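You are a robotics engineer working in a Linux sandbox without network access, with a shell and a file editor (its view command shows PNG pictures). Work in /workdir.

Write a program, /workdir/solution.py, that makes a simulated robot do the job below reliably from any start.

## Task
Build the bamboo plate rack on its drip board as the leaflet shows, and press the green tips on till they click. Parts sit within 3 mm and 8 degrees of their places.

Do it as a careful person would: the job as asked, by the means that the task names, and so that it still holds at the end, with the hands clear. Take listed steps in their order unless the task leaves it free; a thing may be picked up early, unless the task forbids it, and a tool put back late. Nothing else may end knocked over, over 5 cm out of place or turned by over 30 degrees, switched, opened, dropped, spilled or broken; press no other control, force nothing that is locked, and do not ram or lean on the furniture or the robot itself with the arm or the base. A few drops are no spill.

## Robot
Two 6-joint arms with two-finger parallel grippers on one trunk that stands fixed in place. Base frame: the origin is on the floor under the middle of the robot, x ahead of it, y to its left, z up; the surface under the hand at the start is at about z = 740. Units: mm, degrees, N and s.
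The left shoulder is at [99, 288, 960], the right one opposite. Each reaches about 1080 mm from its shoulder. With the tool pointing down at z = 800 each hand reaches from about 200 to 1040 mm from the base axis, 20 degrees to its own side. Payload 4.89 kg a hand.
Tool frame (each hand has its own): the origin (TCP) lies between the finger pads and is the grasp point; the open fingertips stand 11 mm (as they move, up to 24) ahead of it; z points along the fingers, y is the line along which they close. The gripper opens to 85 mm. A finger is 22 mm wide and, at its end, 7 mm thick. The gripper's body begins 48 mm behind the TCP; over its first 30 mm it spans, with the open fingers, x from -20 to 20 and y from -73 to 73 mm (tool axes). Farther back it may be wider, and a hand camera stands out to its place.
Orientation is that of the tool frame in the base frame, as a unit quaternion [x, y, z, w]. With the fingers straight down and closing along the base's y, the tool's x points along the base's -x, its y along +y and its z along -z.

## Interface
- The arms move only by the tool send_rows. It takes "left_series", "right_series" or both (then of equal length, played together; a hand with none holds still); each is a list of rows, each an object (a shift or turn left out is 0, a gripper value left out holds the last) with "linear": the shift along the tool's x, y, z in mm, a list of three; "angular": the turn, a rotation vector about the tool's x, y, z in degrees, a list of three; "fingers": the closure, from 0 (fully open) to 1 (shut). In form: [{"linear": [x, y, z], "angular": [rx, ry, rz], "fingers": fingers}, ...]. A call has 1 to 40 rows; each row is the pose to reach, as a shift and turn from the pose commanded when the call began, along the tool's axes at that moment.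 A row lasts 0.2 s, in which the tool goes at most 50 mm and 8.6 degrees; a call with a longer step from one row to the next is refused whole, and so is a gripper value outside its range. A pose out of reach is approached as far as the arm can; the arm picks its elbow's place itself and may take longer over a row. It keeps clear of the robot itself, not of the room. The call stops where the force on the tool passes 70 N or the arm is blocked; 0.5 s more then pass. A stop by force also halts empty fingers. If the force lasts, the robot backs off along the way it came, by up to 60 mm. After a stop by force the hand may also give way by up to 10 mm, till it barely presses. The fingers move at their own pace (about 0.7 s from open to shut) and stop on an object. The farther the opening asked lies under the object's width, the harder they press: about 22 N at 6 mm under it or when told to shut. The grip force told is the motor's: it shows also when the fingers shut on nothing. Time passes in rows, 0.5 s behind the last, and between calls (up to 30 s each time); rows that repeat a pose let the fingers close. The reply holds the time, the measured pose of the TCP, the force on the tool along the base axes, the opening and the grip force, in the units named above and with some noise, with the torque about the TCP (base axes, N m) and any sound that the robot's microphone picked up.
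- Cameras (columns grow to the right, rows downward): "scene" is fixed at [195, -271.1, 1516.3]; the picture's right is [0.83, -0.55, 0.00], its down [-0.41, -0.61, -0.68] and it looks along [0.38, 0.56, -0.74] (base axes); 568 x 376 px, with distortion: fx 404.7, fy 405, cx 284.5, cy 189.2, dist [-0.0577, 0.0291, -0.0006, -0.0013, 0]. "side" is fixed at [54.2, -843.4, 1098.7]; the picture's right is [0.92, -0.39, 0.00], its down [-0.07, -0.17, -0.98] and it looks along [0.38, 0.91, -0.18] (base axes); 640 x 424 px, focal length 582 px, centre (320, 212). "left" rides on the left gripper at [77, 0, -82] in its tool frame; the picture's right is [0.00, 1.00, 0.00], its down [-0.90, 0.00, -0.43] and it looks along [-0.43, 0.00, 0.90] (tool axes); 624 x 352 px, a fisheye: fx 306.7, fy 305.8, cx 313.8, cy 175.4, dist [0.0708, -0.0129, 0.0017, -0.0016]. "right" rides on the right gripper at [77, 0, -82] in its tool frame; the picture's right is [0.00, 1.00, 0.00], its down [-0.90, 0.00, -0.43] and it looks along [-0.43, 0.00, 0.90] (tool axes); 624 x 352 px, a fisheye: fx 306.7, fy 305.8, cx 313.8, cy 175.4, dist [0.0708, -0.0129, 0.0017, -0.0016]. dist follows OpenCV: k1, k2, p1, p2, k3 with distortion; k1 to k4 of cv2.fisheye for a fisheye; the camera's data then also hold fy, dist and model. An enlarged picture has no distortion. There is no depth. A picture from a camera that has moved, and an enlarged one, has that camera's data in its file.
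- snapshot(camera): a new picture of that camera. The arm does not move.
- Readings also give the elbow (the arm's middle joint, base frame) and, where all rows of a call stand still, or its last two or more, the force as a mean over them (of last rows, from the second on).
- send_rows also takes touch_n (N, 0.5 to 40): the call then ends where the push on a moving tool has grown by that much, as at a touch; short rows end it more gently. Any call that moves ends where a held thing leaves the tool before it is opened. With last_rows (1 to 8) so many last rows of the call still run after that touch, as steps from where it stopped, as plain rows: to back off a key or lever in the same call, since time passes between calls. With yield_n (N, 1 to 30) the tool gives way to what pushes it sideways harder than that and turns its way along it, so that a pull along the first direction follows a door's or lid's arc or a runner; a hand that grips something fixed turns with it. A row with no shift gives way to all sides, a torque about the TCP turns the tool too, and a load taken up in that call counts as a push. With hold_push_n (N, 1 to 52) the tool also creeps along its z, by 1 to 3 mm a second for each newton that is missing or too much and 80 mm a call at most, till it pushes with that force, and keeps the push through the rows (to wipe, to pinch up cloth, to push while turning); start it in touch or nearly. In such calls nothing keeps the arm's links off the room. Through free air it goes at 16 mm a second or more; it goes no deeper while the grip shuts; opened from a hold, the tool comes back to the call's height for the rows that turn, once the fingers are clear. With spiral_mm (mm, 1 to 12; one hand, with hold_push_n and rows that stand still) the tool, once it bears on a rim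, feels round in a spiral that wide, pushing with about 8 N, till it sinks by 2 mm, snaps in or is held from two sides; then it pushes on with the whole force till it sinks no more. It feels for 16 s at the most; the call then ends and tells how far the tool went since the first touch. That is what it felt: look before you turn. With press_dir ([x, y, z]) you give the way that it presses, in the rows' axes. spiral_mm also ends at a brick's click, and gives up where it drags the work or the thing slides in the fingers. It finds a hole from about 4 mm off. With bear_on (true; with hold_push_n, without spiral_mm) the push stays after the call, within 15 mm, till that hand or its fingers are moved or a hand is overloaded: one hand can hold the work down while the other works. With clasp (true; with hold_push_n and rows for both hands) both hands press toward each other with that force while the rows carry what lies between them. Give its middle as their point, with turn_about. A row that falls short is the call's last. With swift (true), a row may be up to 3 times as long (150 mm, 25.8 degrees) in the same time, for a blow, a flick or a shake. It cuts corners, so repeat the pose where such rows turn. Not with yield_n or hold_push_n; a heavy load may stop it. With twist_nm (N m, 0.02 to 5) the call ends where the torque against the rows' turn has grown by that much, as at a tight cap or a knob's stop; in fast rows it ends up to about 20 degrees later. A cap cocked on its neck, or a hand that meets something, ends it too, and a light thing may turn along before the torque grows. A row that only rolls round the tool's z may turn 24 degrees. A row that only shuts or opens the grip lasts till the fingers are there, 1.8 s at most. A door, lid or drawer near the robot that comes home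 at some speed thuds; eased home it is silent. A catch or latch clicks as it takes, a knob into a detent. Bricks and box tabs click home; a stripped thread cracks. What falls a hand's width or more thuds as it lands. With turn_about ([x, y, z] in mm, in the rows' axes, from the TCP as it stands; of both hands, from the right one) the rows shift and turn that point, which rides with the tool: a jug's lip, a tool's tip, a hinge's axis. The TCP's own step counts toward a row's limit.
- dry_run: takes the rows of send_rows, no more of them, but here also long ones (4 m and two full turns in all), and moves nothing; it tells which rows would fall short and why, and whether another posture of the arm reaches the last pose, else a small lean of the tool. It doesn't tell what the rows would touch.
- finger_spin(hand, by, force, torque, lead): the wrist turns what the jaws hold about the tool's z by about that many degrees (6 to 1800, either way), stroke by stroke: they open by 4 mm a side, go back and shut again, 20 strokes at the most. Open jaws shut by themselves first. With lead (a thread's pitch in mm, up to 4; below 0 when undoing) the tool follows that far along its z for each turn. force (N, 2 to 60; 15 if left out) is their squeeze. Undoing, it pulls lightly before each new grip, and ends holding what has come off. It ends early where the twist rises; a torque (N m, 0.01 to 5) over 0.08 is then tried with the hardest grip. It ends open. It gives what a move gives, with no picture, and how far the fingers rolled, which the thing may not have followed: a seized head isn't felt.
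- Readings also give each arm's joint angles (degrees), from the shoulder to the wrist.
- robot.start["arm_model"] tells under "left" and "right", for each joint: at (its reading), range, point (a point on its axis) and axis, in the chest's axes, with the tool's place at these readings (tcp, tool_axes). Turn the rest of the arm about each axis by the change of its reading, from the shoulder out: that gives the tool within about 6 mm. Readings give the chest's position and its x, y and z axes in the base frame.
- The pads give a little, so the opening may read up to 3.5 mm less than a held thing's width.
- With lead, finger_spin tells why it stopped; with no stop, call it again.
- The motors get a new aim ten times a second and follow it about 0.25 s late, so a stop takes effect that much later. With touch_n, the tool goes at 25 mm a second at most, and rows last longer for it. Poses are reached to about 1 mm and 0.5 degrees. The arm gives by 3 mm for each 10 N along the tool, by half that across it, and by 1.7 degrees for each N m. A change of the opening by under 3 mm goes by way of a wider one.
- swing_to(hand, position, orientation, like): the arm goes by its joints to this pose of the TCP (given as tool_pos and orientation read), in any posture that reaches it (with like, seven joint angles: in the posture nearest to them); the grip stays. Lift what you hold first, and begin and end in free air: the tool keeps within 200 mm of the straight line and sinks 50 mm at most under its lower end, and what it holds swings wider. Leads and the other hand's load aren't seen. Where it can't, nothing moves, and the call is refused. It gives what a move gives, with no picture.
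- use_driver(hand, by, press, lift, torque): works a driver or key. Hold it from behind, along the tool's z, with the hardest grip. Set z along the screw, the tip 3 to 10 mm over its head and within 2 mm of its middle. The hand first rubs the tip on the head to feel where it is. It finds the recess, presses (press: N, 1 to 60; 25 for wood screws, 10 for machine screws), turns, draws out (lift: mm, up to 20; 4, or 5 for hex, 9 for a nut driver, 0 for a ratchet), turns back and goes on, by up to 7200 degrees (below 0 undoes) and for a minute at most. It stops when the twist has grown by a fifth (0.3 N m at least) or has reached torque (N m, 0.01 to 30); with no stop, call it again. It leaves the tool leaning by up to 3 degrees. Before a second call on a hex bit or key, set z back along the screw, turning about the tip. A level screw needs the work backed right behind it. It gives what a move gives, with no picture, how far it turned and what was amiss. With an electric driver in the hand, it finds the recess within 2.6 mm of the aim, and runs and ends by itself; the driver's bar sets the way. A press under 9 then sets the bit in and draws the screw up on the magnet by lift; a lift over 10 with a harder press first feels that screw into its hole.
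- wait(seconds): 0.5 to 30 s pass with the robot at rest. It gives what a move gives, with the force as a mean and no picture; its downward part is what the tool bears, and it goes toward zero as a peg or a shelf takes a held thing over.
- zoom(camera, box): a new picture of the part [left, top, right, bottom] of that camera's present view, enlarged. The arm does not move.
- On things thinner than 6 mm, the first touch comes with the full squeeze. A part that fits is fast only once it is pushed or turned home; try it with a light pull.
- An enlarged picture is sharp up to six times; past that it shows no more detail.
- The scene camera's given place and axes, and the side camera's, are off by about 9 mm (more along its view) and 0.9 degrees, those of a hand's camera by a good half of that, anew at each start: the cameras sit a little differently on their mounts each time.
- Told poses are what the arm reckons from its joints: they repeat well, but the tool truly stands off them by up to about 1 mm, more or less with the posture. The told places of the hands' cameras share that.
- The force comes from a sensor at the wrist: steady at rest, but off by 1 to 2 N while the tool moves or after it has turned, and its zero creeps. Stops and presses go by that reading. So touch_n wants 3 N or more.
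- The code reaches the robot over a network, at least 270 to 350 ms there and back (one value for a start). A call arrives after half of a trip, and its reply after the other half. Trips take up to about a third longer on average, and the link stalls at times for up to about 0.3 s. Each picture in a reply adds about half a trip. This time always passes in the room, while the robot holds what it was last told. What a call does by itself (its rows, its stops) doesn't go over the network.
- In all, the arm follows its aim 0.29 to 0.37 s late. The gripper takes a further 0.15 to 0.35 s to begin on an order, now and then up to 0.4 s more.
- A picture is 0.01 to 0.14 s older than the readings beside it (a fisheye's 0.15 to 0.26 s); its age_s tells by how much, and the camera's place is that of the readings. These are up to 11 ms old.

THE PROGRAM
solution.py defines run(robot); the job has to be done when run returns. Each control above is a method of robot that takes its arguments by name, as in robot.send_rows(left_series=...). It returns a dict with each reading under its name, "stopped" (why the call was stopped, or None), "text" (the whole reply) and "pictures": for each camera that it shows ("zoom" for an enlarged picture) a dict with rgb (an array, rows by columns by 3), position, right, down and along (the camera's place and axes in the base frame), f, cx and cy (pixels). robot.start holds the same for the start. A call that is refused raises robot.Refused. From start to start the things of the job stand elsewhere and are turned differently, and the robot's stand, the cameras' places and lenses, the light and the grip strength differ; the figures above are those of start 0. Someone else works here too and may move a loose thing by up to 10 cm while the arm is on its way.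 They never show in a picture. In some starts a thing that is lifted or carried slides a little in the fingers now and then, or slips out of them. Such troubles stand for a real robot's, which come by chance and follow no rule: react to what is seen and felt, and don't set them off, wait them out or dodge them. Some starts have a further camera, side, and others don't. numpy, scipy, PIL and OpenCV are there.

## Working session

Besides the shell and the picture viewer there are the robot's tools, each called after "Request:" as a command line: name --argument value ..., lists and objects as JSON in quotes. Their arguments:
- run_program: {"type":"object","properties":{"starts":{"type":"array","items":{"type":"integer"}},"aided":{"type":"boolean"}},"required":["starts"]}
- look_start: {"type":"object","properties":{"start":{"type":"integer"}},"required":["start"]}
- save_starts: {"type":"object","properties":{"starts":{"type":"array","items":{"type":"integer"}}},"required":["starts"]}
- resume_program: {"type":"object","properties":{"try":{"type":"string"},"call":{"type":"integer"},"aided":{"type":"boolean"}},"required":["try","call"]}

Start 0 reads:
time: 0.0
left_tool_pos: [602.5, 441.7, 1019.3]
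left_orientation: [0.0, 1.0, 0.0, 0.0]
left_force: [0.0, 0.0, 0.0]
left_moment: [0.0, 0.0, 0.0]
left_finger_gap: 85.1
left_gripper_force: 0.0
left_joint angles: [-16.6, 7.2, 0.0, 100.7, 107.9, 90.0, -16.6]
left_elbow: [113.0, 428.2, 1382.0]
right_tool_pos: [549.7, -110.5, 1026.6]
right_orientation: [0.0, 1.0, 0.0, 0.0]
right_force: [0.0, 0.0, 0.0]
right_moment: [0.0, 0.0, 0.0]
right_finger_gap: 85.1
right_gripper_force: 0.1
right_joint angles: [18.9, 11.7, 0.0, 94.2, 105.9, 90.0, 18.9]
right_elbow: [140.1, -385.1, 1376.0]
chest position: [-0.0, 0.0, 959.9]
chest axes: [[1.0, 0.0, 0.0], [0.0, 1.0, 0.0], [0.0, 0.0, 1.0]]
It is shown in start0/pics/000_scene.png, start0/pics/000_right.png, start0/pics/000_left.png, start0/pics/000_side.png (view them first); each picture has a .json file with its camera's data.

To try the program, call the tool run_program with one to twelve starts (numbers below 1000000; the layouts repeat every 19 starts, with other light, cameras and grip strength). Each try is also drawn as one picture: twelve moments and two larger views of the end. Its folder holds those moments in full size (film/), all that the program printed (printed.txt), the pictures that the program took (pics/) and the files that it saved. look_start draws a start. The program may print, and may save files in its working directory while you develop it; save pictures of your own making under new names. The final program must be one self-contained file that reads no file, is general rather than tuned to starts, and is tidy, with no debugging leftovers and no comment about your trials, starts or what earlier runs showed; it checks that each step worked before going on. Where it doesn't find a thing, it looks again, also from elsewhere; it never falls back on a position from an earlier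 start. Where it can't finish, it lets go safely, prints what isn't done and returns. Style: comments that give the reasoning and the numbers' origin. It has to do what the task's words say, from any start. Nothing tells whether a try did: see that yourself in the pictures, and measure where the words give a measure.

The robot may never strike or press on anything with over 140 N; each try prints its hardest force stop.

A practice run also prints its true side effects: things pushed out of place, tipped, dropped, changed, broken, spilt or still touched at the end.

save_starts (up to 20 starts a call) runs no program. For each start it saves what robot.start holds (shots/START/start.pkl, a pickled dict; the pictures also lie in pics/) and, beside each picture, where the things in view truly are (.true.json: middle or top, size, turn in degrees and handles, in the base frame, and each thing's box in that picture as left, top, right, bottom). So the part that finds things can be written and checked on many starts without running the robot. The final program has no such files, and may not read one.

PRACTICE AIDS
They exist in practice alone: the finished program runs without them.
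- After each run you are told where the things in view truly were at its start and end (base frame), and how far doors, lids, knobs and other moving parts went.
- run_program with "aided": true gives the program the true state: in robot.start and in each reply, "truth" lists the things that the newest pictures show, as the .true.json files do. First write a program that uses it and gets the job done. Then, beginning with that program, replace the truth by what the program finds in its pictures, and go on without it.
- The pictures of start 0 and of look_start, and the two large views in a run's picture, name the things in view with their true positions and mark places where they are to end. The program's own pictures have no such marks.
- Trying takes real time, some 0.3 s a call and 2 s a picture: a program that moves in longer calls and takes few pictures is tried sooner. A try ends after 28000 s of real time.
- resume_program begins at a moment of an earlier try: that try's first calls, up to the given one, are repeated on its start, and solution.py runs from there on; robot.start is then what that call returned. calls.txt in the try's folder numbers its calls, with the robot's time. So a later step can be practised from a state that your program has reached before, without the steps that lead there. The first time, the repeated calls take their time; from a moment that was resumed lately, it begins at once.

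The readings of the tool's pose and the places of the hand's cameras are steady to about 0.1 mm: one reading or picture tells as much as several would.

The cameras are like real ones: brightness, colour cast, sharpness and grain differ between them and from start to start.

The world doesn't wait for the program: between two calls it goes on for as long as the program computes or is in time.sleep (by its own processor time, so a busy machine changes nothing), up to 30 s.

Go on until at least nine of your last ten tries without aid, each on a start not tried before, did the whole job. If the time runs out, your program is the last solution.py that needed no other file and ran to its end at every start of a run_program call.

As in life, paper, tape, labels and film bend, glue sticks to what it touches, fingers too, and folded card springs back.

```bash
cd /workdir; ls -laR . | head -50; cat start0/pics/*.json; nproc; free -g; python3 -c "import cv2,scipy,numpy;print(cv2.__version__,scipy.__version__,numpy.__version__)"
```

```text
.:
total 16
drwxr-xr-x  4 agent agent 4096 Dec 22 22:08 .
drwxr-xr-x 22 root  root  4096 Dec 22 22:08 ..
drwxr-xr-x  2 agent agent 4096 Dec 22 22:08 pics
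drwxr-xr-x  3 agent agent 4096 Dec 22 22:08 start0

./pics:
total 8
drwxr-xr-x 2 agent agent 4096 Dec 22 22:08 .
drwxr-xr-x 4 agent agent 4096 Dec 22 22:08 ..

./start0:
total 12
drwxr-xr-x 3 agent agent 4096 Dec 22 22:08 .
drwxr-xr-x 4 agent agent 4096 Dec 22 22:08 ..
drwxr-xr-x 2 agent agent 4096 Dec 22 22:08 pics

./start0/pics:
total 1436
drwxr-xr-x 2 agent agent   4096 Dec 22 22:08 .
drwxr-xr-x 3 agent agent   4096 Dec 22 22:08 ..
-rw-r--r-- 1 agent agent    268 Jan  1  1970 000_left.json
-rw-r--r-- 1 agent agent 323936 Jan  1  1970 000_left.png
-rw-r--r-- 1 agent agent    273 Jan  1  1970 000_right.json
-rw-r--r-- 1 agent agent 319841 Jan  1  1970 000_right.png
-rw-r--r-- 1 agent agent    276 Jan  1  1970 000_scene.json
-rw-r--r-- 1 agent agent 342524 Jan  1  1970 000_scene.png
-rw-r--r-- 1 agent agent    196 Jan  1  1970 000_side.json
-rw-r--r-- 1 agent agent 449314 Jan  1  1970 000_side.png
{"position": [526.0, 442.5, 1101.0], "right": [0.0, 1.0, -0.0008], "down": [0.9021, 0.0003, 0.4314], "along": [0.4314, -0.0008, -0.9021], "f": 306.7, "cx": 313.8, "cy": 175.4, "fy": 305.8, "dist": [0.0708, -0.0129, 0.0017, -0.0016], "model": "fisheye", "age_s": 0.186}{"position": [471.8, -109.8, 1108.9], "right": [-0.0003, 1.0, -0.0005], "down": [0.9021, 0.0005, 0.4316], "along": [0.4316, -0.0003, -0.9021], "f": 306.7, "cx": 313.8, "cy": 175.4, "fy": 305.8, "dist": [0.0708, -0.0129, 0.0017, -0.0016], "model": "fisheye", "age_s": 0.156}{"position": [195.0, -271.1, 1516.3], "right": [0.832, -0.5548, 0.0], "down": [-0.4085, -0.6127, -0.6765], "along": [0.3753, 0.5629, -0.7364], "f": 404.7, "cx": 284.5, "cy": 189.2, "fy": 405.0, "dist": [-0.0577, 0.0291, -0.0006, -0.0013, 0], "model": "radial", "age_s": 0.042}{"position": [54.2, -843.4, 1098.7], "right": [0.9209, -0.3898, 0.0], "down":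 [-0.0713, -0.1684, -0.9831], "along": [0.3832, 0.9054, -0.1828], "f": 582.5, "cx": 320.0, "cy": 212.0, "age_s": 0.028}2
               total        used        free      shared  buff/cache   available
Mem:               3           0           3           0           0           3
Swap:              0           0           0
4.12.0 1.16.1 2.3.5
```

View /workdir/start0/pics/000_scene.png

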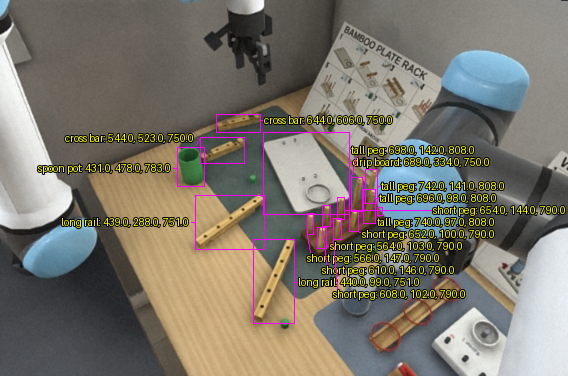

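View /workdir/start0/pics/000_right.png

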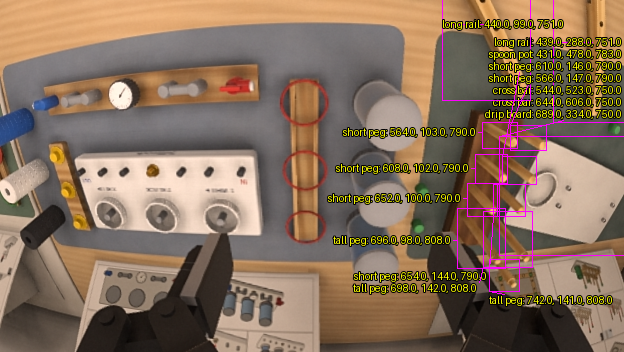

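View /workdir/start0/pics/000_left.png

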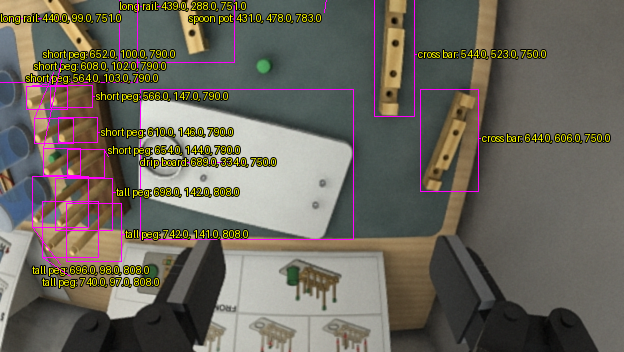

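View /workdir/start0/pics/000_side.png

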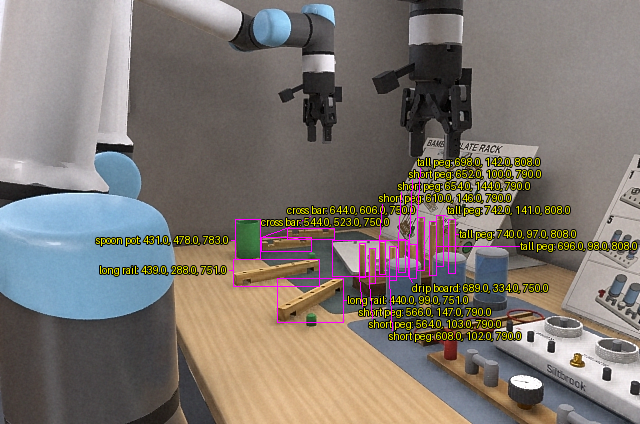

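Request:
save_starts --starts '[0,1,2,3,4,5,6,7,8,9,10,11,12,13,14,15,16,17,18]'

```text
shots/0: start.pkl, pics/000_scene.true.json, pics/000_right.true.json, pics/000_left.true.json, pics/000_side.true.json
shots/1: start.pkl, pics/000_scene.true.json, pics/000_right.true.json, pics/000_left.true.json, pics/000_side.true.json
shots/2: start.pkl, pics/000_scene.true.json, pics/000_right.true.json, pics/000_left.true.json, pics/000_side.true.json
shots/3: start.pkl, pics/000_scene.true.json, pics/000_right.true.json, pics/000_left.true.json, pics/000_side.true.json
shots/4: start.pkl, pics/000_scene.true.json, pics/000_right.true.json, pics/000_left.true.json, pics/000_side.true.json
shots/5: start.pkl, pics/000_scene.true.json, pics/000_right.true.json, pics/000_left.true.json, pics/000_side.true.json
shots/6: start.pkl, pics/000_scene.true.json, pics/000_right.true.json, pics/000_left.true.json, pics/000_side.true.json
shots/7: start.pkl, pics/000_scene.true.json, pics/000_right.true.json, pics/000_left.true.json, pics/000_side.true.json
shots/8: start.pkl, pics/000_scene.true.json, pics/000_right.true.json, pics/000_left.true.json, pics/000_side.true.json
shots/9: start.pkl, pics/000_scene.true.json, pics/000_right.true.json, pics/000_left.true.json, pics/000_side.true.json
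shots/10: start.pkl, pics/000_scene.true.json, pics/000_right.true.json, pics/000_left.true.json, pics/000_side.true.json
shots/11: start.pkl, pics/000_scene.true.json, pics/000_right.true.json, pics/000_left.true.json, pics/000_side.true.json
shots/12: start.pkl, pics/000_scene.true.json, pics/000_right.true.json, pics/000_left.true.json, pics/000_side.true.json
shots/13: start.pkl, pics/000_scene.true.json, pics/000_right.true.json, pics/000_left.true.json, pics/000_side.true.json
shots/14: start.pkl, pics/000_scene.true.json, pics/000_right.true.json, pics/000_left.true.json, pics/000_side.true.json
shots/15: start.pkl, pics/000_scene.true.json, pics/000_right.true.json, pics/000_left.true.json, pics/000_side.true.json
shots/16: start.pkl, pics/000_scene.true.json, pics/000_right.true.json, pics/000_left.true.json, pics/000_side.true.json
shots/17: start.pkl, pics/000_scene.true.json, pics/000_right.true.json, pics/000_left.true.json, pics/000_side.true.json
shots/18: start.pkl, pics/000_scene.true.json, pics/000_right.true.json, pics/000_left.true.json, pics/000_side.true.json
```

```bash
cd /workdir; cat > solution.py <<'E'
import pickle
def run(robot):
    print(robot.start.keys()); print(robot.start['text'])
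    print(robot.start.get('truth'))
    print([a for a in dir(robot) if not a.startswith('_')])
    r=robot.zoom(camera='scene',box=[295,15,455,175])
    print(r.keys(), r['text'])
    print({k:(v if k!='rgb' else v.shape) for k,v in r['pictures']['zoom'].items()})
    r=robot.zoom(camera='left',box=[100,240,400,352])
    print({k:(v if k!='rgb' else v.shape) for k,v in r['pictures']['zoom'].items()})
    r=robot.zoom(camera='scene',box=[170,100,390,340])
E
```

```text
(no output)
```

Request:
run_program --starts '[0]' --aided true

```text
start 0: the program ran to its end; ended at 2 s after 3 calls; force stops 0; side effects: none; picture: runs/002_start0/film.png
truly, at the start (base frame, mm): drip board middle [689.0, 334.0, 750.0], turned -105.0 degrees; cross bar middle [644.0, 606.0, 750.0], turned -13.0 degrees; long rail middle [439.0, 288.0, 751.0], turned -170.0 degrees; cross bar middle [544.0, 523.0, 750.0], turned 0.0 degrees; long rail middle [440.0, 99.0, 751.0], turned -145.0 degrees; short peg middle [566.0, 147.0, 790.0], turned -92.0 degrees; short peg middle [564.0, 103.0, 790.0], turned -92.0 degrees; short peg middle [610.0, 146.0, 790.0], turned -92.0 degrees; short peg middle [608.0, 102.0, 790.0], turned -92.0 degrees; short peg middle [654.0, 144.0, 790.0], turned -92.0 degrees; short peg middle [652.0, 100.0, 790.0], turned -92.0 degrees; tall peg middle [698.0, 142.0, 808.0], turned -92.0 degrees; tall peg middle [696.0, 98.0, 808.0], turned -92.0 degrees; tall peg middle [742.0, 141.0, 808.0], turned -92.0 degrees; tall peg middle [740.0, 97.0, 808.0], turned -92.0 degrees; spoon pot middle [431.0, 478.0, 783.0], turned 94.0 degrees
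truly, at the end (base frame, mm): drip board middle [689.0, 334.0, 750.0], turned -105.0 degrees; cross bar middle [644.0, 606.0, 750.0], turned -13.0 degrees; long rail middle [439.0, 288.0, 751.0], turned -170.0 degrees; cross bar middle [544.0, 523.0, 750.0], turned 0.0 degrees; long rail middle [440.0, 99.0, 751.0], turned -145.0 degrees; short peg middle [566.0, 147.0, 790.0], turned -92.0 degrees; short peg middle [564.0, 103.0, 790.0], turned -92.0 degrees; short peg middle [610.0, 146.0, 790.0], turned -92.0 degrees; short peg middle [608.0, 102.0, 790.0], turned -92.0 degrees; short peg middle [654.0, 144.0, 790.0], turned -92.0 degrees; short peg middle [652.0, 100.0, 790.0], turned -92.0 degrees; tall peg middle [698.0, 142.0, 808.0], turned -92.0 degrees; tall peg middle [696.0, 98.0, 808.0], turned -92.0 degrees; tall peg middle [742.0, 141.0, 808.0], turned -92.0 degrees; tall peg middle [740.0, 97.0, 808.0], turned -92.0 degrees; spoon pot middle [431.0, 478.0, 783.0], turned 94.0 degrees
}, {'name': 'cross bar', 'centre': [544.0, 523.0, 750.0], 'size': [130.0, 18.0, 20.0], 'yaw': 0.0, 'tilt': 0, 'foot_top_z': [740.0, 760.0]}, {'name': 'long rail', 'centre': [440.0, 99.0, 751.0], 'size': [196.0, 18.0, 22.0], 'yaw': -145.0, 'tilt': 0, 'foot_top_z': [740.0, 762.0]}, {'name': 'short peg', 'centre': [566.0, 147.0, 790.0], 'size': [12.0, 12.0, 80.0], 'yaw': -92.0, 'tilt': 0, 'foot_top_z': [750.0, 830.0]}, {'name': 'short peg', 'centre': [564.0, 103.0, 790.0], 'size': [12.0, 12.0, 80.0], 'yaw': -92.0, 'tilt': 0, 'foot_top_z': [750.0, 830.0]}, {'name': 'short peg', 'centre': [610.0, 146.0, 790.0], 'size': [12.0, 12.0, 80.0], 'yaw': -92.0, 'tilt': 0, 'foot_top_z': [750.0, 830.0]}, {'name': 'short peg', 'centre': [608.0, 102.0, 790.0], 'size': [12.0, 12.0, 80.0],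 'yaw': -92.0, 'tilt': 0, 'foot_top_z': [750.0, 830.0]}, {'name': 'short peg', 'centre': [654.0, 144.0, 790.0], 'size': [12.0, 12.0, 80.0], 'yaw': -92.0, 'tilt': 0, 'foot_top_z': [750.0, 830.0]}, {'name': 'short peg', 'centre': [652.0, 100.0, 790.0], 'size': [12.0, 12.0, 80.0], 'yaw': -92.0, 'tilt': 0, 'foot_top_z': [750.0, 830.0]}, {'name': 'tall peg', 'centre': [698.0, 142.0, 808.0], 'size': [12.0, 12.0, 128.0], 'yaw': -92.0, 'tilt': 0, 'foot_top_z': [744.0, 872.0]}, {'name': 'tall peg', 'centre': [696.0, 98.0, 808.0], 'size': [12.0, 12.0, 128.0], 'yaw': -92.0, 'tilt': 0, 'foot_top_z': [744.0, 872.0]}, {'name': 'tall peg', 'centre': [742.0, 141.0, 808.0], 'size': [12.0, 12.0, 128.0], 'yaw': -92.0, 'tilt': 0, 'foot_top_z': [744.0, 872.0]}, {'name': 'tall peg', 'centre': [740.0, 97.0, 808.0], 'size': [12.0, 12.0, 128.0], 'yaw': -92.0, 'tilt': 0, 'foot_top_z': [744.0, 872.0]}, {'name': 'spoon pot', 'centre': [431.0, 478.0, 783.0], 'size': [56.0, 56.0, 85.0], 'yaw': 94.0, 'tilt': 0, 'foot_top_z': [740.0, 825.0]}]
['Refused', 'start']
dict_keys(['stopped', 'text', '2.31 times; it has an f, cx and cy of its own', 'truth', 'pictures']) 2.31 times; it has an f, cx and cy of its own
{'position': array([ 195. , -271.1, 1516.3]), 'right': array([ 0.832 , -0.5548,  0.    ]), 'down': array([-0.4085, -0.6127, -0.6765]), 'along': array([ 0.3753,  0.5629, -0.7364]), 'f': 934.5, 'cx': 71.0, 'cy': 409.1, 'age_s': 0.048, 'rgb': (377, 568, 3)}
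{'position': array([ 526. ,  442.5, 1100.9]), 'right': array([ 0.e+00,  1.e+00, -9.e-04]), 'down': array([9.022e-01, 3.000e-04, 4.313e-01]), 'along': array([ 4.313e-01, -8.000e-04, -9.022e-01]), 'f': 511.2, 'cx': 462.1, 'cy': 65.0, 'age_s': 0.218, 'rgb': (624, 624, 3)}
```

```bash
cd /workdir; ls -R runs/002_start0; head -c 5000 runs/002_start0/printed.txt; cat runs/002_start0/calls.txt; cat shots/0/pics/000_scene.true.json; python3 -c "
import pickle
d=pickle.load(open('shots/0/start.pkl','rb'))
for k,v in d.items():
    if k!='pictures': print(k,v)
"
```

```text
runs/002_start0:
calls.txt
film
film.png
pics
printed.txt
solution.py

runs/002_start0/film:
00_0s.png
01_0s.png
02_0s.png
03_0s.png
04_0s.png
05_0s.png
06_2s.png
07_2s.png
08_2s.png
09_2s.png
10_2s.png
11_2s.png

runs/002_start0/pics:
000_left.json
000_left.png
000_right.json
000_right.png
000_scene.json
000_scene.png
000_side.json
000_side.png
001_zoom.json
001_zoom.png
002_zoom.json
002_zoom.png
003_zoom.json
003_zoom.png
dict_keys(['stopped', 'text', 'time', 'left_tool_pos', 'left_orientation', 'left_force', 'left_moment', 'left_finger_gap', 'left_gripper_force', 'left_joint angles', 'left_elbow', 'right_tool_pos', 'right_orientation', 'right_force', 'right_moment', 'right_finger_gap', 'right_gripper_force', 'right_joint angles', 'right_elbow', 'chest position', 'chest axes', 'truth', 'pictures', 'arm_model'])
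time: 0.0
left_tool_pos: [602.5, 441.7, 1019.3]
left_orientation: [0.0, 1.0, 0.0, 0.0]
left_force: [0.0, 0.0, 0.0]
left_moment: [0.0, 0.0, 0.0]
left_finger_gap: 85.1
left_gripper_force: 0.0
left_joint angles: [-16.6, 7.2, 0.0, 100.7, 107.9, 90.0, -16.6]
left_elbow: [113.0, 428.2, 1382.0]
right_tool_pos: [549.7, -110.5, 1026.6]
right_orientation: [0.0, 1.0, 0.0, 0.0]
right_force: [0.0, 0.0, 0.0]
right_moment: [0.0, 0.0, 0.0]
right_finger_gap: 85.1
right_gripper_force: 0.1
right_joint angles: [18.9, 11.7, 0.0, 94.2, 105.9, 90.0, 18.9]
right_elbow: [140.1, -385.1, 1376.0]
chest position: [-0.0, 0.0, 959.9]
chest axes: [[1.0, 0.0, 0.0], [0.0, 1.0, 0.0], [0.0, 0.0, 1.0]]
[{'name': 'drip board', 'centre': [689.0, 334.0, 750.0], 'size': [276.0, 150.0, 20.0], 'yaw': -105.0, 'tilt': 0, 'foot_top_z': [740.0, 760.0]}, {'name': 'cross bar', 'centre': [644.0, 606.0, 750.0], 'size': [130.0, 18.0, 20.0], 'yaw': -13.0, 'tilt': 0, 'foot_top_z': [740.0, 760.0]}, {'name': 'long rail', 'centre': [439.0, 288.0, 751.0], 'size': [196.0, 18.0, 22.0], 'yaw': -170.0, 'tilt': 0, 'foot_top_z': [740.0, 762.0]}, {'name': 'cross bar', 'centre': [544.0, 523.0, 750.0], 'size': [130.0, 18.0, 20.0], 'yaw': 0.0, 'tilt': 0, 'foot_top_z': [740.0, 760.0]}, {'name': 'long rail', 'centre': [440.0, 99.0, 751.0], 'size': [196.0, 18.0, 22.0], 'yaw': -145.0, 'tilt': 0, 'foot_top_z': [740.0, 762.0]}, {'name': 'short peg', 'centre': [566.0, 147.0, 790.0], 'size': [12.0, 12.0, 80.0], 'yaw': -92.0, 'tilt': 0, 'foot_top_z': [750.0, 830.0]}, {'name': 'short peg', 'centre': [564.0, 103.0, 790.0], 'size': [12.0, 12.0, 80.0], 'yaw': -92.0, 'tilt': 0, 'foot_top_z': [750.0, 830.0]}, {'name': 'short peg', 'centre': [610.0, 146.0, 790.0], 'size': [12.0, 12.0, 80.0], 'yaw': -92.0, 'tilt': 0, 'foot_top_z': [750.0, 830.0]}, {'name':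 'short peg', 'centre': [608.0, 102.0, 790.0], 'size': [12.0, 12.0, 80.0], 'yaw': -92.0, 'tilt': 0, 'foot_top_z': [750.0, 830.0]}, {'name': 'short peg', 'centre': [654.0, 144.0, 790.0], 'size': [12.0, 12.0, 80.0], 'yaw': -92.0, 'tilt': 0, 'foot_top_z': [750.0, 830.0]}, {'name': 'short peg', 'centre': [652.0, 100.0, 790.0], 'size': [12.0, 12.0, 80.0], 'yaw': -92.0, 'tilt': 0, 'foot_top_z': [750.0, 830.0]}, {'name': 'tall peg', 'centre': [698.0, 142.0, 808.0], 'size': [12.0, 12.0, 128.0], 'yaw': -92.0, 'tilt': 0, 'foot_top_z': [744.0, 872.0]}, {'name': 'tall peg', 'centre': [696.0, 98.0, 808.0], 'size': [12.0, 12.0, 128.0], 'yaw': -92.0, 'tilt': 0, 'foot_top_z': [744.0, 872.0]}, {'name': 'tall peg', 'centre': [742.0, 141.0, 808.0], 'size': [12.0, 12.0, 128.0], 'yaw': -92.0, 'tilt': 0, 'foot_top_z': [744.0, 872.0]}, {'name': 'tall peg', 'centre': [740.0, 97.0, 808.0], 'size': [12.0, 12.0, 128.0], 'yaw': -92.0, 'tilt': 0, 'foot_top_z': [744.0, 872.0]}, {'name': 'spoon pot', 'centre': [431.0, 478.0, 783.0], 'size': [56.0, 56.0, 85.0], 'yaw': 94.0, 'tilt': 0, 'foot_top_z': [740.0, 825.0]}]
['Refused', 'start']
dict_keys(['stopped', 'text', '2.31 times; it has an f, cx and cy of its own', 'truth', 'pictures']) 2.31 times; it has an f, cx and cy of its own
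{'position': array([ 195. , -271.1, 1516.3]), 'right': array([ 0.832 , -0.5548,  0.    ]), 'down': array([-0.4085, -0.6127, -0.6765]), 'along': array([ 0.3753,  0.5629, -0.7364]), 'f': 934.5, 'cx': 71.0, 'cy': 409.1, 'age_s': 0.048, 'rgb': (377, 568, 3)}
{'position': array([ 526. ,  442.5, 1100.9]), 'right': array([ 0.e+00,  1.e+00, -9.e-04]), 'down': array([9.022e-01, 3.000e-04, 4.313e-01]), 'along': array([ 4.313e-01, -8.000e-04, -9.022e-01]), 'f': 511.2, 'cx': 462.1, 'cy': 65.0, 'age_s': 0.218, 'rgb': (624, 624, 3)}
1 0.2 s zoom
2 0.8 s zoom
3 1.4 s zoom
{"time_s": 0.0, "things": [{"name": "drip board", "centre": [689.0, 334.0, 750.0], "size": [276.0, 150.0, 20.0], "yaw": -105.0, "tilt": 0, "foot_top_z": [740.0, 760.0], "box": [263, 132, 349, 214]}, {"name": "cross bar", "centre": [644.0, 606.0, 750.0], "size": [130.0, 18.0, 20.0], "yaw": -13.0, "tilt": 0, "foot_top_z": [740.0, 760.0], "box": [216, 114, 260, 132]}, {"name": "long rail", "centre": [439.0, 288.0, 751.0], "size": [196.0, 18.0, 22.0], "yaw": -170.0, "tilt": 0, "foot_top_z": [740.0, 762.0], "box": [195, 195, 264, 249]}, {"name": "cross bar", "centre": [544.0, 523.0, 750.0], "size": [130.0, 18.0, 20.0], "yaw": 0.0, "tilt": 0, "foot_top_z": [740.0, 760.0], "box": [200, 137, 244, 163]}, {"name": "long rail", "centre": [440.0, 99.0, 751.0], "size": [196.0, 18.0, 22.0], "yaw": -145.0, "tilt": 0, "foot_top_z": [740.0, 762.0], "box": [253, 239, 294, 323]}, {"name": "short peg", "centre": [566.0, 147.0, 790.0], "size": [12.0, 12.0, 80.0], "yaw": -92.0, "tilt": 0, "foot_top_z": [750.0, 830.0], "box": [307, 213, 313, 234]}, {"name": "short peg", "centre": [564.0, 103.0, 790.0], "size": [12.0, 12.0, 80.0], "yaw": -92.0, "tilt": 0, "foot_top_z": [750.0, 830.0], "box": [317, 227, 326, 248]}, {"name": "short peg", "centre":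 [610.0, 146.0, 790.0], "size": [12.0, 12.0, 80.0], "yaw": -92.0, "tilt": 0, "foot_top_z": [750.0, 830.0], "box": [322, 205, 330, 226]}, {"name": "short peg", "centre": [608.0, 102.0, 790.0], "size": [12.0, 12.0, 80.0], "yaw": -92.0, "tilt": 0, "foot_top_z": [750.0, 830.0], "box": [333, 218, 341, 239]}, {"name": "short peg", "centre": [654.0, 144.0, 790.0], "size": [12.0, 12.0, 80.0], "yaw": -92.0, "tilt": 0, "foot_top_z": [750.0, 830.0], "box": [337, 197, 344, 219]}, {"name": "short peg", "centre": [652.0, 100.0, 790.0], "size": [12.0, 12.0, 80.0], "yaw": -92.0, "tilt": 0, "foot_top_z": [750.0, 830.0], "box": [349, 210, 358, 231]}, {"name": "tall peg", "centre": [698.0, 142.0, 808.0], "size": [12.0, 12.0, 128.0], "yaw": -92.0, "tilt": 0, "foot_top_z": [744.0, 872.0], "box": [351, 177, 362, 211]}, {"name": "tall peg", "centre": [696.0, 98.0, 808.0], "size": [12.0, 12.0, 128.0], "yaw": -92.0, "tilt": 0, "foot_top_z": [744.0, 872.0], "box": [363, 189, 375, 223]}, {"name": "tall peg", "centre": [742.0, 141.0, 808.0], "size": [12.0, 12.0, 128.0], "yaw": -92.0, "tilt": 0, "foot_top_z": [744.0, 872.0], "box": [365, 169, 377, 203]}, {"name": "tall peg", "centre": [740.0, 97.0, 808.0], "size": [12.0, 12.0, 128.0], "yaw": -92.0, "tilt": 0, "foot_top_z": [744.0, 872.0], "box": [377, 207, 382, 215]}, {"name": "spoon pot", "centre": [431.0, 478.0, 783.0], "size": [56.0, 56.0, 85.0], "yaw": 94.0, "tilt": 0, "foot_top_z": [740.0, 825.0], "box": [177, 147, 204, 186]}]}stopped None
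text time: 0.0
left_tool_pos: [602.5, 441.7, 1019.3]
left_orientation: [0.0, 1.0, 0.0, 0.0]
left_force: [0.0, 0.0, 0.0]
left_moment: [0.0, 0.0, 0.0]
left_finger_gap: 85.1
left_gripper_force: 0.0
left_joint angles: [-16.6, 7.2, 0.0, 100.7, 107.9, 90.0, -16.6]
left_elbow: [113.0, 428.2, 1382.0]
right_tool_pos: [549.7, -110.5, 1026.6]
right_orientation: [0.0, 1.0, 0.0, 0.0]
right_force: [0.0, 0.0, 0.0]
right_moment: [0.0, 0.0, 0.0]
right_finger_gap: 85.1
right_gripper_force: 0.1
right_joint angles: [18.9, 11.7, 0.0, 94.2, 105.9, 90.0, 18.9]
right_elbow: [140.1, -385.1, 1376.0]
chest position: [-0.0, 0.0, 959.9]
chest axes: [[1.0, 0.0, 0.0], [0.0, 1.0, 0.0], [0.0, 0.0, 1.0]]
time 0.0
left_tool_pos [602.5, 441.7, 1019.3]
left_orientation [0.0, 1.0, 0.0, 0.0]
left_force [0.0, 0.0, 0.0]
left_moment [0.0, 0.0, 0.0]
left_finger_gap 85.1
left_gripper_force 0.0
left_joint angles [-16.6, 7.2, 0.0, 100.7, 107.9, 90.0, -16.6]
left_elbow [113.0, 428.2, 1382.0]
right_tool_pos [549.7, -110.5, 1026.6]
right_orientation [0.0, 1.0, 0.0, 0.0]
right_force [0.0, 0.0, 0.0]
right_moment [0.0, 0.0, 0.0]
right_finger_gap 85.1
right_gripper_force 0.1
right_joint angles [18.9, 11.7, 0.0, 94.2, 105.9, 90.0, 18.9]
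right_elbow [140.1, -385.1, 1376.0]
chest position [-0.0, 0.0, 959.9]
chest axes [[1.0, 0.0, 0.0], [0.0, 1.0, 0.0], [0.0, 0.0, 1.0]]
arm_model {'left': {'at': [-16.6, 7.17, 0.0, 100.71, 107.88, 89.98, -16.62], 'range': [[-170.0, 170.0], [-95.0, 112.0], [0.0, 0.0], [2.0, 164.0], [-66.0, 273.0], [-170.0, 170.0], [-175.0, 175.0]], 'point': [[60.0, 420.0, 0.0], [99.4, 287.7, 0.0], [99.4, 287.7, 0.0], [112.8, 428.4, 421.7], [470.4, 535.0, 301.3], [506.6, 413.3, 301.3], [602.5, 441.8, 201.3]], 'axis': [[0.0, 0.0, -1.0], [-0.2857, 0.9583, 0.0], [0.0, 0.0, 0.0], [-0.2857, 0.9583, 0.0], [0.2857, -0.9583, 0.0], [0.9583, 0.2857, 0.0], [-0.0001, 0.0003, 1.0]], 'slides': [False, False, False, False, False, False, False], 'tcp': [602.5, 441.8, 59.3], 'tool_axes': [[-1.0, 0.0004, -0.0001], [0.0004, 1.0, -0.0003], [0.0001, -0.0003, -1.0]]}, 'right': {'at': [18.92, 11.75, 0.0, 94.17, 105.94, 90.01, 18.92], 'range': [[-170.0, 170.0], [-95.0, 112.0], [0.0, 0.0], [2.0, 164.0], [-66.0, 273.0], [-170.0, 170.0], [-175.0, 175.0]], 'point': [[60.0, -420.0, 0.0], [15.3, -289.5, 0.0], [15.3, -289.5, 0.0], [139.6, -385.3, 416.1], [496.2, -263.1, 308.6], [455.0, -142.9, 308.6], [549.7, -110.5, 208.6]], 'axis': [[0.0, 0.0, 1.0], [-0.3243, 0.946, 0.0], [0.0, 0.0, 0.0], [-0.3243, 0.946, 0.0], [0.3243, -0.946, 0.0], [-0.946, -0.3243, -0.0004], [0.0004, 0.0, -1.0]], 'slides': [False, False, False, False, False, False, False], 'tcp': [549.7, -110.5, 66.6], 'tool_axes': [[-1.0, -0.0001, -0.0004], [-0.0001, 1.0, 0.0], [0.0004, 0.0, -1.0]]}}
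```

View /workdir/runs/002_start0/film.png

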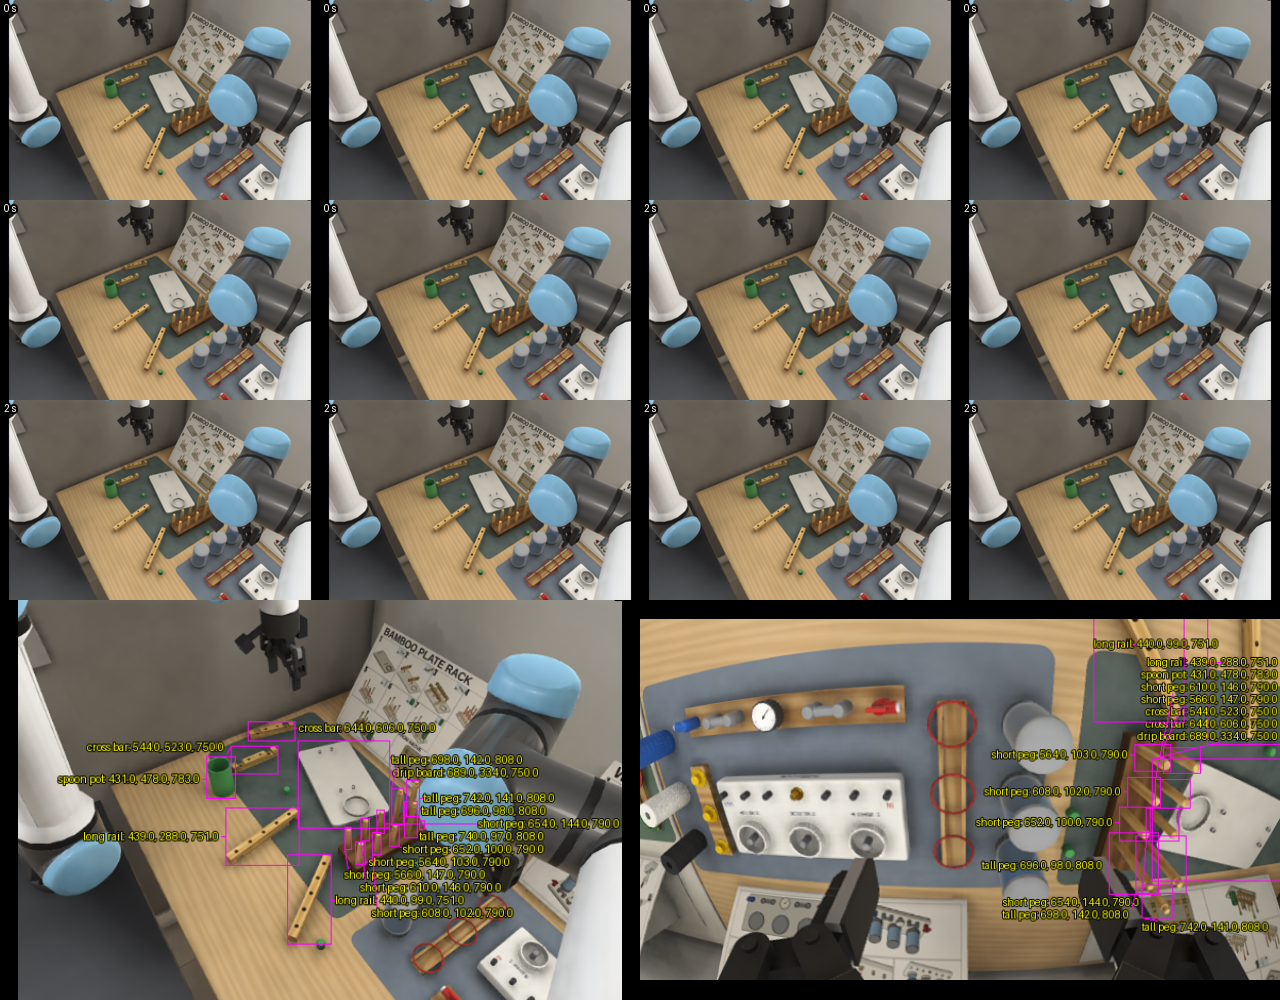

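View /workdir/runs/002_start0/pics/001_zoom.png

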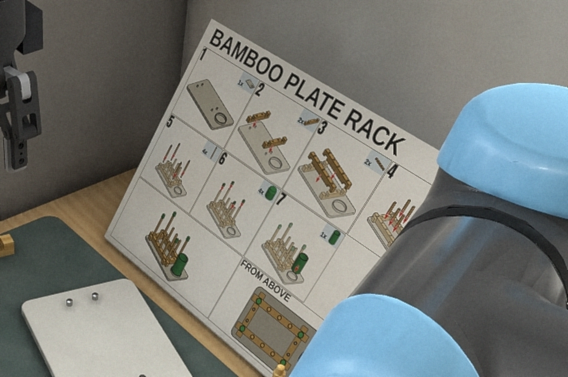

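View /workdir/runs/002_start0/pics/002_zoom.png

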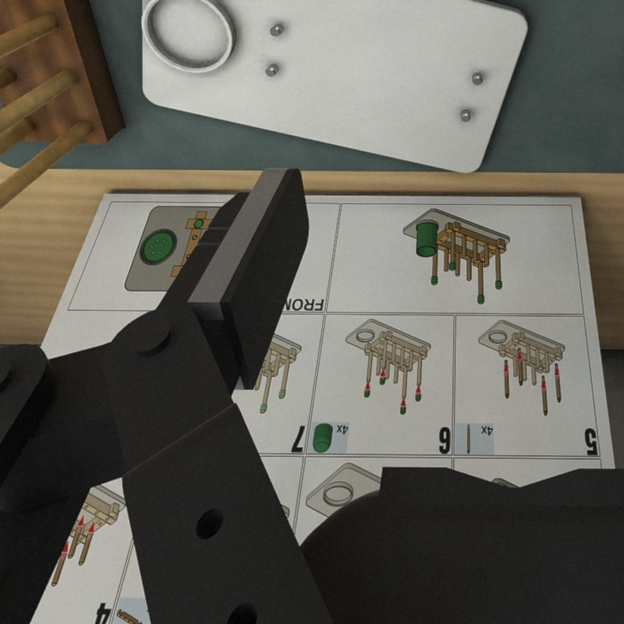

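View /workdir/runs/002_start0/pics/003_zoom.png

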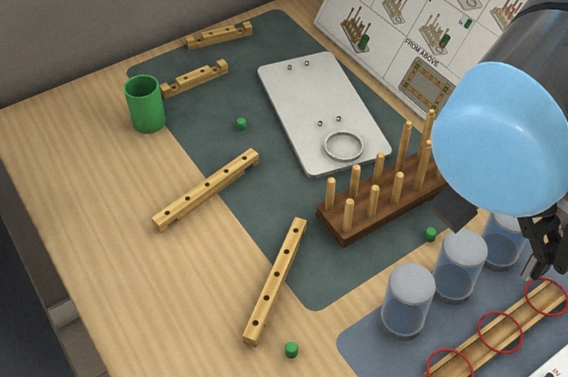

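```bash
cd /workdir; mkdir -p dev; cat > dev/mont.py <<'E'
import pickle, numpy as np, cv2
ims=[]
for s in range(19):
    d=pickle.load(open(f'shots/{s}/start.pkl','rb'))
    p=d['pictures']
    print(s,{k:(v['rgb'].shape[:2],v['f'],v.get('model')) for k,v in p.items()}, p['scene']['position'], d['left_tool_pos'], d['right_tool_pos'], d['chest position'])
    im=cv2.resize(p['scene']['rgb'],(568,376))[:,:,::-1].copy()
    cv2.putText(im,str(s),(10,30),0,1,(0,0,255),2)
    ims.append(im)
ims.append(ims[0]*0);ims.append(ims[0]*0)
for k in range(2):
    sub=ims[k*9:k*9+(9 if k==0 else 12)]
    cv2.imwrite(f'dev/m{k}.png',np.vstack([np.hstack(sub[i:i+3]) for i in range(0,len(sub),3)]))
E
python3 dev/mont.py
```

```text
0 {'scene': ((376, 568), 404.7, 'radial'), 'right': ((352, 624), 306.7, 'fisheye'), 'left': ((352, 624), 306.7, 'fisheye'), 'side': ((424, 640), 582.5, None)} [ 195.  -271.1 1516.3] [602.5, 441.7, 1019.3] [549.7, -110.5, 1026.6] [-0.0, 0.0, 959.9]
1 {'scene': ((376, 568), 410.1, 'radial'), 'right': ((352, 624), 306.7, 'fisheye'), 'left': ((352, 624), 306.7, 'fisheye'), 'side': ((424, 640), 582.5, None)} [ 671.6 -284.4 1591. ] [432.9, 356.4, 1024.0] [546.3, -126.9, 993.0] [0.0, -0.1, 960.0]
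2 {'scene': ((376, 568), 419.1, 'radial'), 'right': ((352, 624), 306.7, 'fisheye'), 'left': ((352, 624), 306.7, 'fisheye'), 'side': ((424, 640), 582.5, None)} [ 877.4 -225.5 1612.8] [541.6, 307.7, 1057.8] [641.8, -79.4, 995.3] [0.1, 0.2, 959.9]
3 {'scene': ((376, 568), 412.7, 'radial'), 'right': ((352, 624), 306.7, 'fisheye'), 'left': ((352, 624), 306.7, 'fisheye'), 'side': ((424, 640), 582.5, None)} [ 810.4 -438.7 1406.7] [382.7, 409.2, 985.9] [558.8, -42.3, 978.8] [-0.2, -0.0, 959.8]
4 {'scene': ((376, 568), 472.0, 'radial'), 'right': ((352, 624), 306.7, 'fisheye'), 'left': ((352, 624), 306.7, 'fisheye'), 'side': ((424, 640), 582.5, None)} [ 811.5 -291.5 1632.9] [529.8, 440.3, 998.7] [559.8, -30.6, 996.8] [-0.1, -0.1, 960.1]
5 {'scene': ((376, 568), 472.3, 'radial'), 'right': ((352, 624), 306.7, 'fisheye'), 'left': ((352, 624), 306.7, 'fisheye'), 'side': ((424, 640), 493.8, None)} [ 867.9 -716.4 1596.4] [483.8, 282.9, 990.7] [616.3, -125.4, 1043.2] [-0.0, 0.2, 959.9]
6 {'scene': ((376, 568), 472.3, 'radial'), 'right': ((352, 624), 306.7, 'fisheye'), 'left': ((352, 624), 306.7, 'fisheye'), 'side': ((424, 640), 582.5, None)} [ 870.8 -414.2 1483. ] [443.3, 342.9, 1015.7] [552.3, -95.2, 1016.5] [0.0, 0.0, 960.0]
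7 {'scene': ((376, 568), 426.6, 'radial'), 'right': ((352, 624), 306.7, 'fisheye'), 'left': ((352, 624), 306.7, 'fisheye'), 'side': ((424, 640), 582.5, None)} [ 885.9 -287.6 1512.7] [559.8, 355.9, 1033.3] [545.3, -130.4, 1081.2] [0.1, 0.1, 959.9]
8 {'scene': ((376, 568), 448.0, 'radial'), 'right': ((352, 624), 306.7, 'fisheye'), 'left': ((352, 624), 306.7, 'fisheye'), 'side': ((424, 640), 582.5, None)} [ 262.1 -213.1 1552.5] [463.8, 450.7, 982.3] [642.5, -74.9, 977.6] [0.0, -0.1, 960.0]
9 {'scene': ((376, 568), 472.3, 'radial'), 'right': ((352, 624), 306.7, 'fisheye'), 'left': ((352, 624), 306.7, 'fisheye'), 'side': ((424, 640), 582.5, None)} [ 305.1 -297.7 1504. ] [398.7, 393.1, 1000.7] [641.5, -81.4, 988.1] [-0.0, 0.1, 960.0]
10 {'scene': ((376, 568), 472.3, 'radial'), 'right': ((352, 624), 306.7, 'fisheye'), 'left': ((352, 624), 306.7, 'fisheye'), 'side': ((424, 640), 582.5, None)} [ 580.8 -521.7 1321.4] [648.4, 375.8, 992.5] [555.1, -78.9, 1079.9] [-0.0, -0.2, 960.0]
11 {'scene': ((376, 568), 448.1, 'radial'), 'right': ((352, 624), 306.7, 'fisheye'), 'left': ((352, 624), 306.7, 'fisheye'), 'side': ((424, 640), 554.5, None)} [ 812.6 -334.9 1480.5] [572.3, 395.8, 1041.0] [557.8, -52.9, 1039.2] [0.1, 0.1, 959.9]
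12 {'scene': ((376, 568), 472.3, 'radial'), 'right': ((352, 624), 306.7, 'fisheye'), 'left': ((352, 624), 306.7, 'fisheye'), 'side': ((424, 640), 582.5, None)} [  67.5 -144.8 1496. ] [474.3, 439.6, 980.2] [560.6, 13.1, 1008.0] [0.0, 0.0, 959.8]
13 {'scene': ((376, 568), 407.1, 'radial'), 'right': ((352, 624), 306.7, 'fisheye'), 'left': ((352, 624), 306.7, 'fisheye'), 'side': ((424, 640), 582.5, None)} [ 287.1 -207.9 1585.8] [514.2, 365.9, 1044.6] [541.4, -145.6, 1075.9] [0.1, 0.1, 960.0]
14 {'scene': ((376, 568), 438.5, 'radial'), 'right': ((352, 624), 306.7, 'fisheye'), 'left': ((352, 624), 306.7, 'fisheye'), 'side': ((424, 640), 582.5, None)} [ 156.8 -107.1 1623.4] [447.1, 407.3, 1071.1] [559.2, -37.4, 1081.5] [0.0, 0.0, 960.1]
15 {'scene': ((376, 568), 461.8, 'radial'), 'right': ((352, 624), 306.7, 'fisheye'), 'left': ((352, 624), 306.7, 'fisheye'), 'side': ((424, 640), 582.5, None)} [ 292.7 -251.2 1540.4] [448.4, 402.9, 1058.6] [639.0, -46.2, 992.4] [-0.1, 0.0, 959.9]
16 {'scene': ((376, 568), 398.8, 'radial'), 'right': ((352, 624), 306.7, 'fisheye'), 'left': ((352, 624), 306.7, 'fisheye'), 'side': ((424, 640), 582.5, None)} [ 905.  -398.8 1420.8] [446.5, 339.1, 995.2] [541.5, -145.4, 1027.2] [0.1, 0.0, 960.1]
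17 {'scene': ((376, 568), 387.0, 'radial'), 'right': ((352, 624), 306.7, 'fisheye'), 'left': ((352, 624), 306.7, 'fisheye'), 'side': ((424, 640), 582.5, None)} [ 827.6 -378.9 1531.8] [447.5, 339.1, 1015.6] [545.7, -128.5, 1079.2] [0.0, -0.0, 960.0]
18 {'scene': ((376, 568), 472.3, 'radial'), 'right': ((352, 624), 306.7, 'fisheye'), 'left': ((352, 624), 306.7, 'fisheye'), 'side': ((424, 640), 582.5, None)} [ 858.6 -766.8 1684.3] [524.6, 328.9, 1073.7] [618.9, -196.7, 1055.2] [-0.0, -0.2, 960.0]
```

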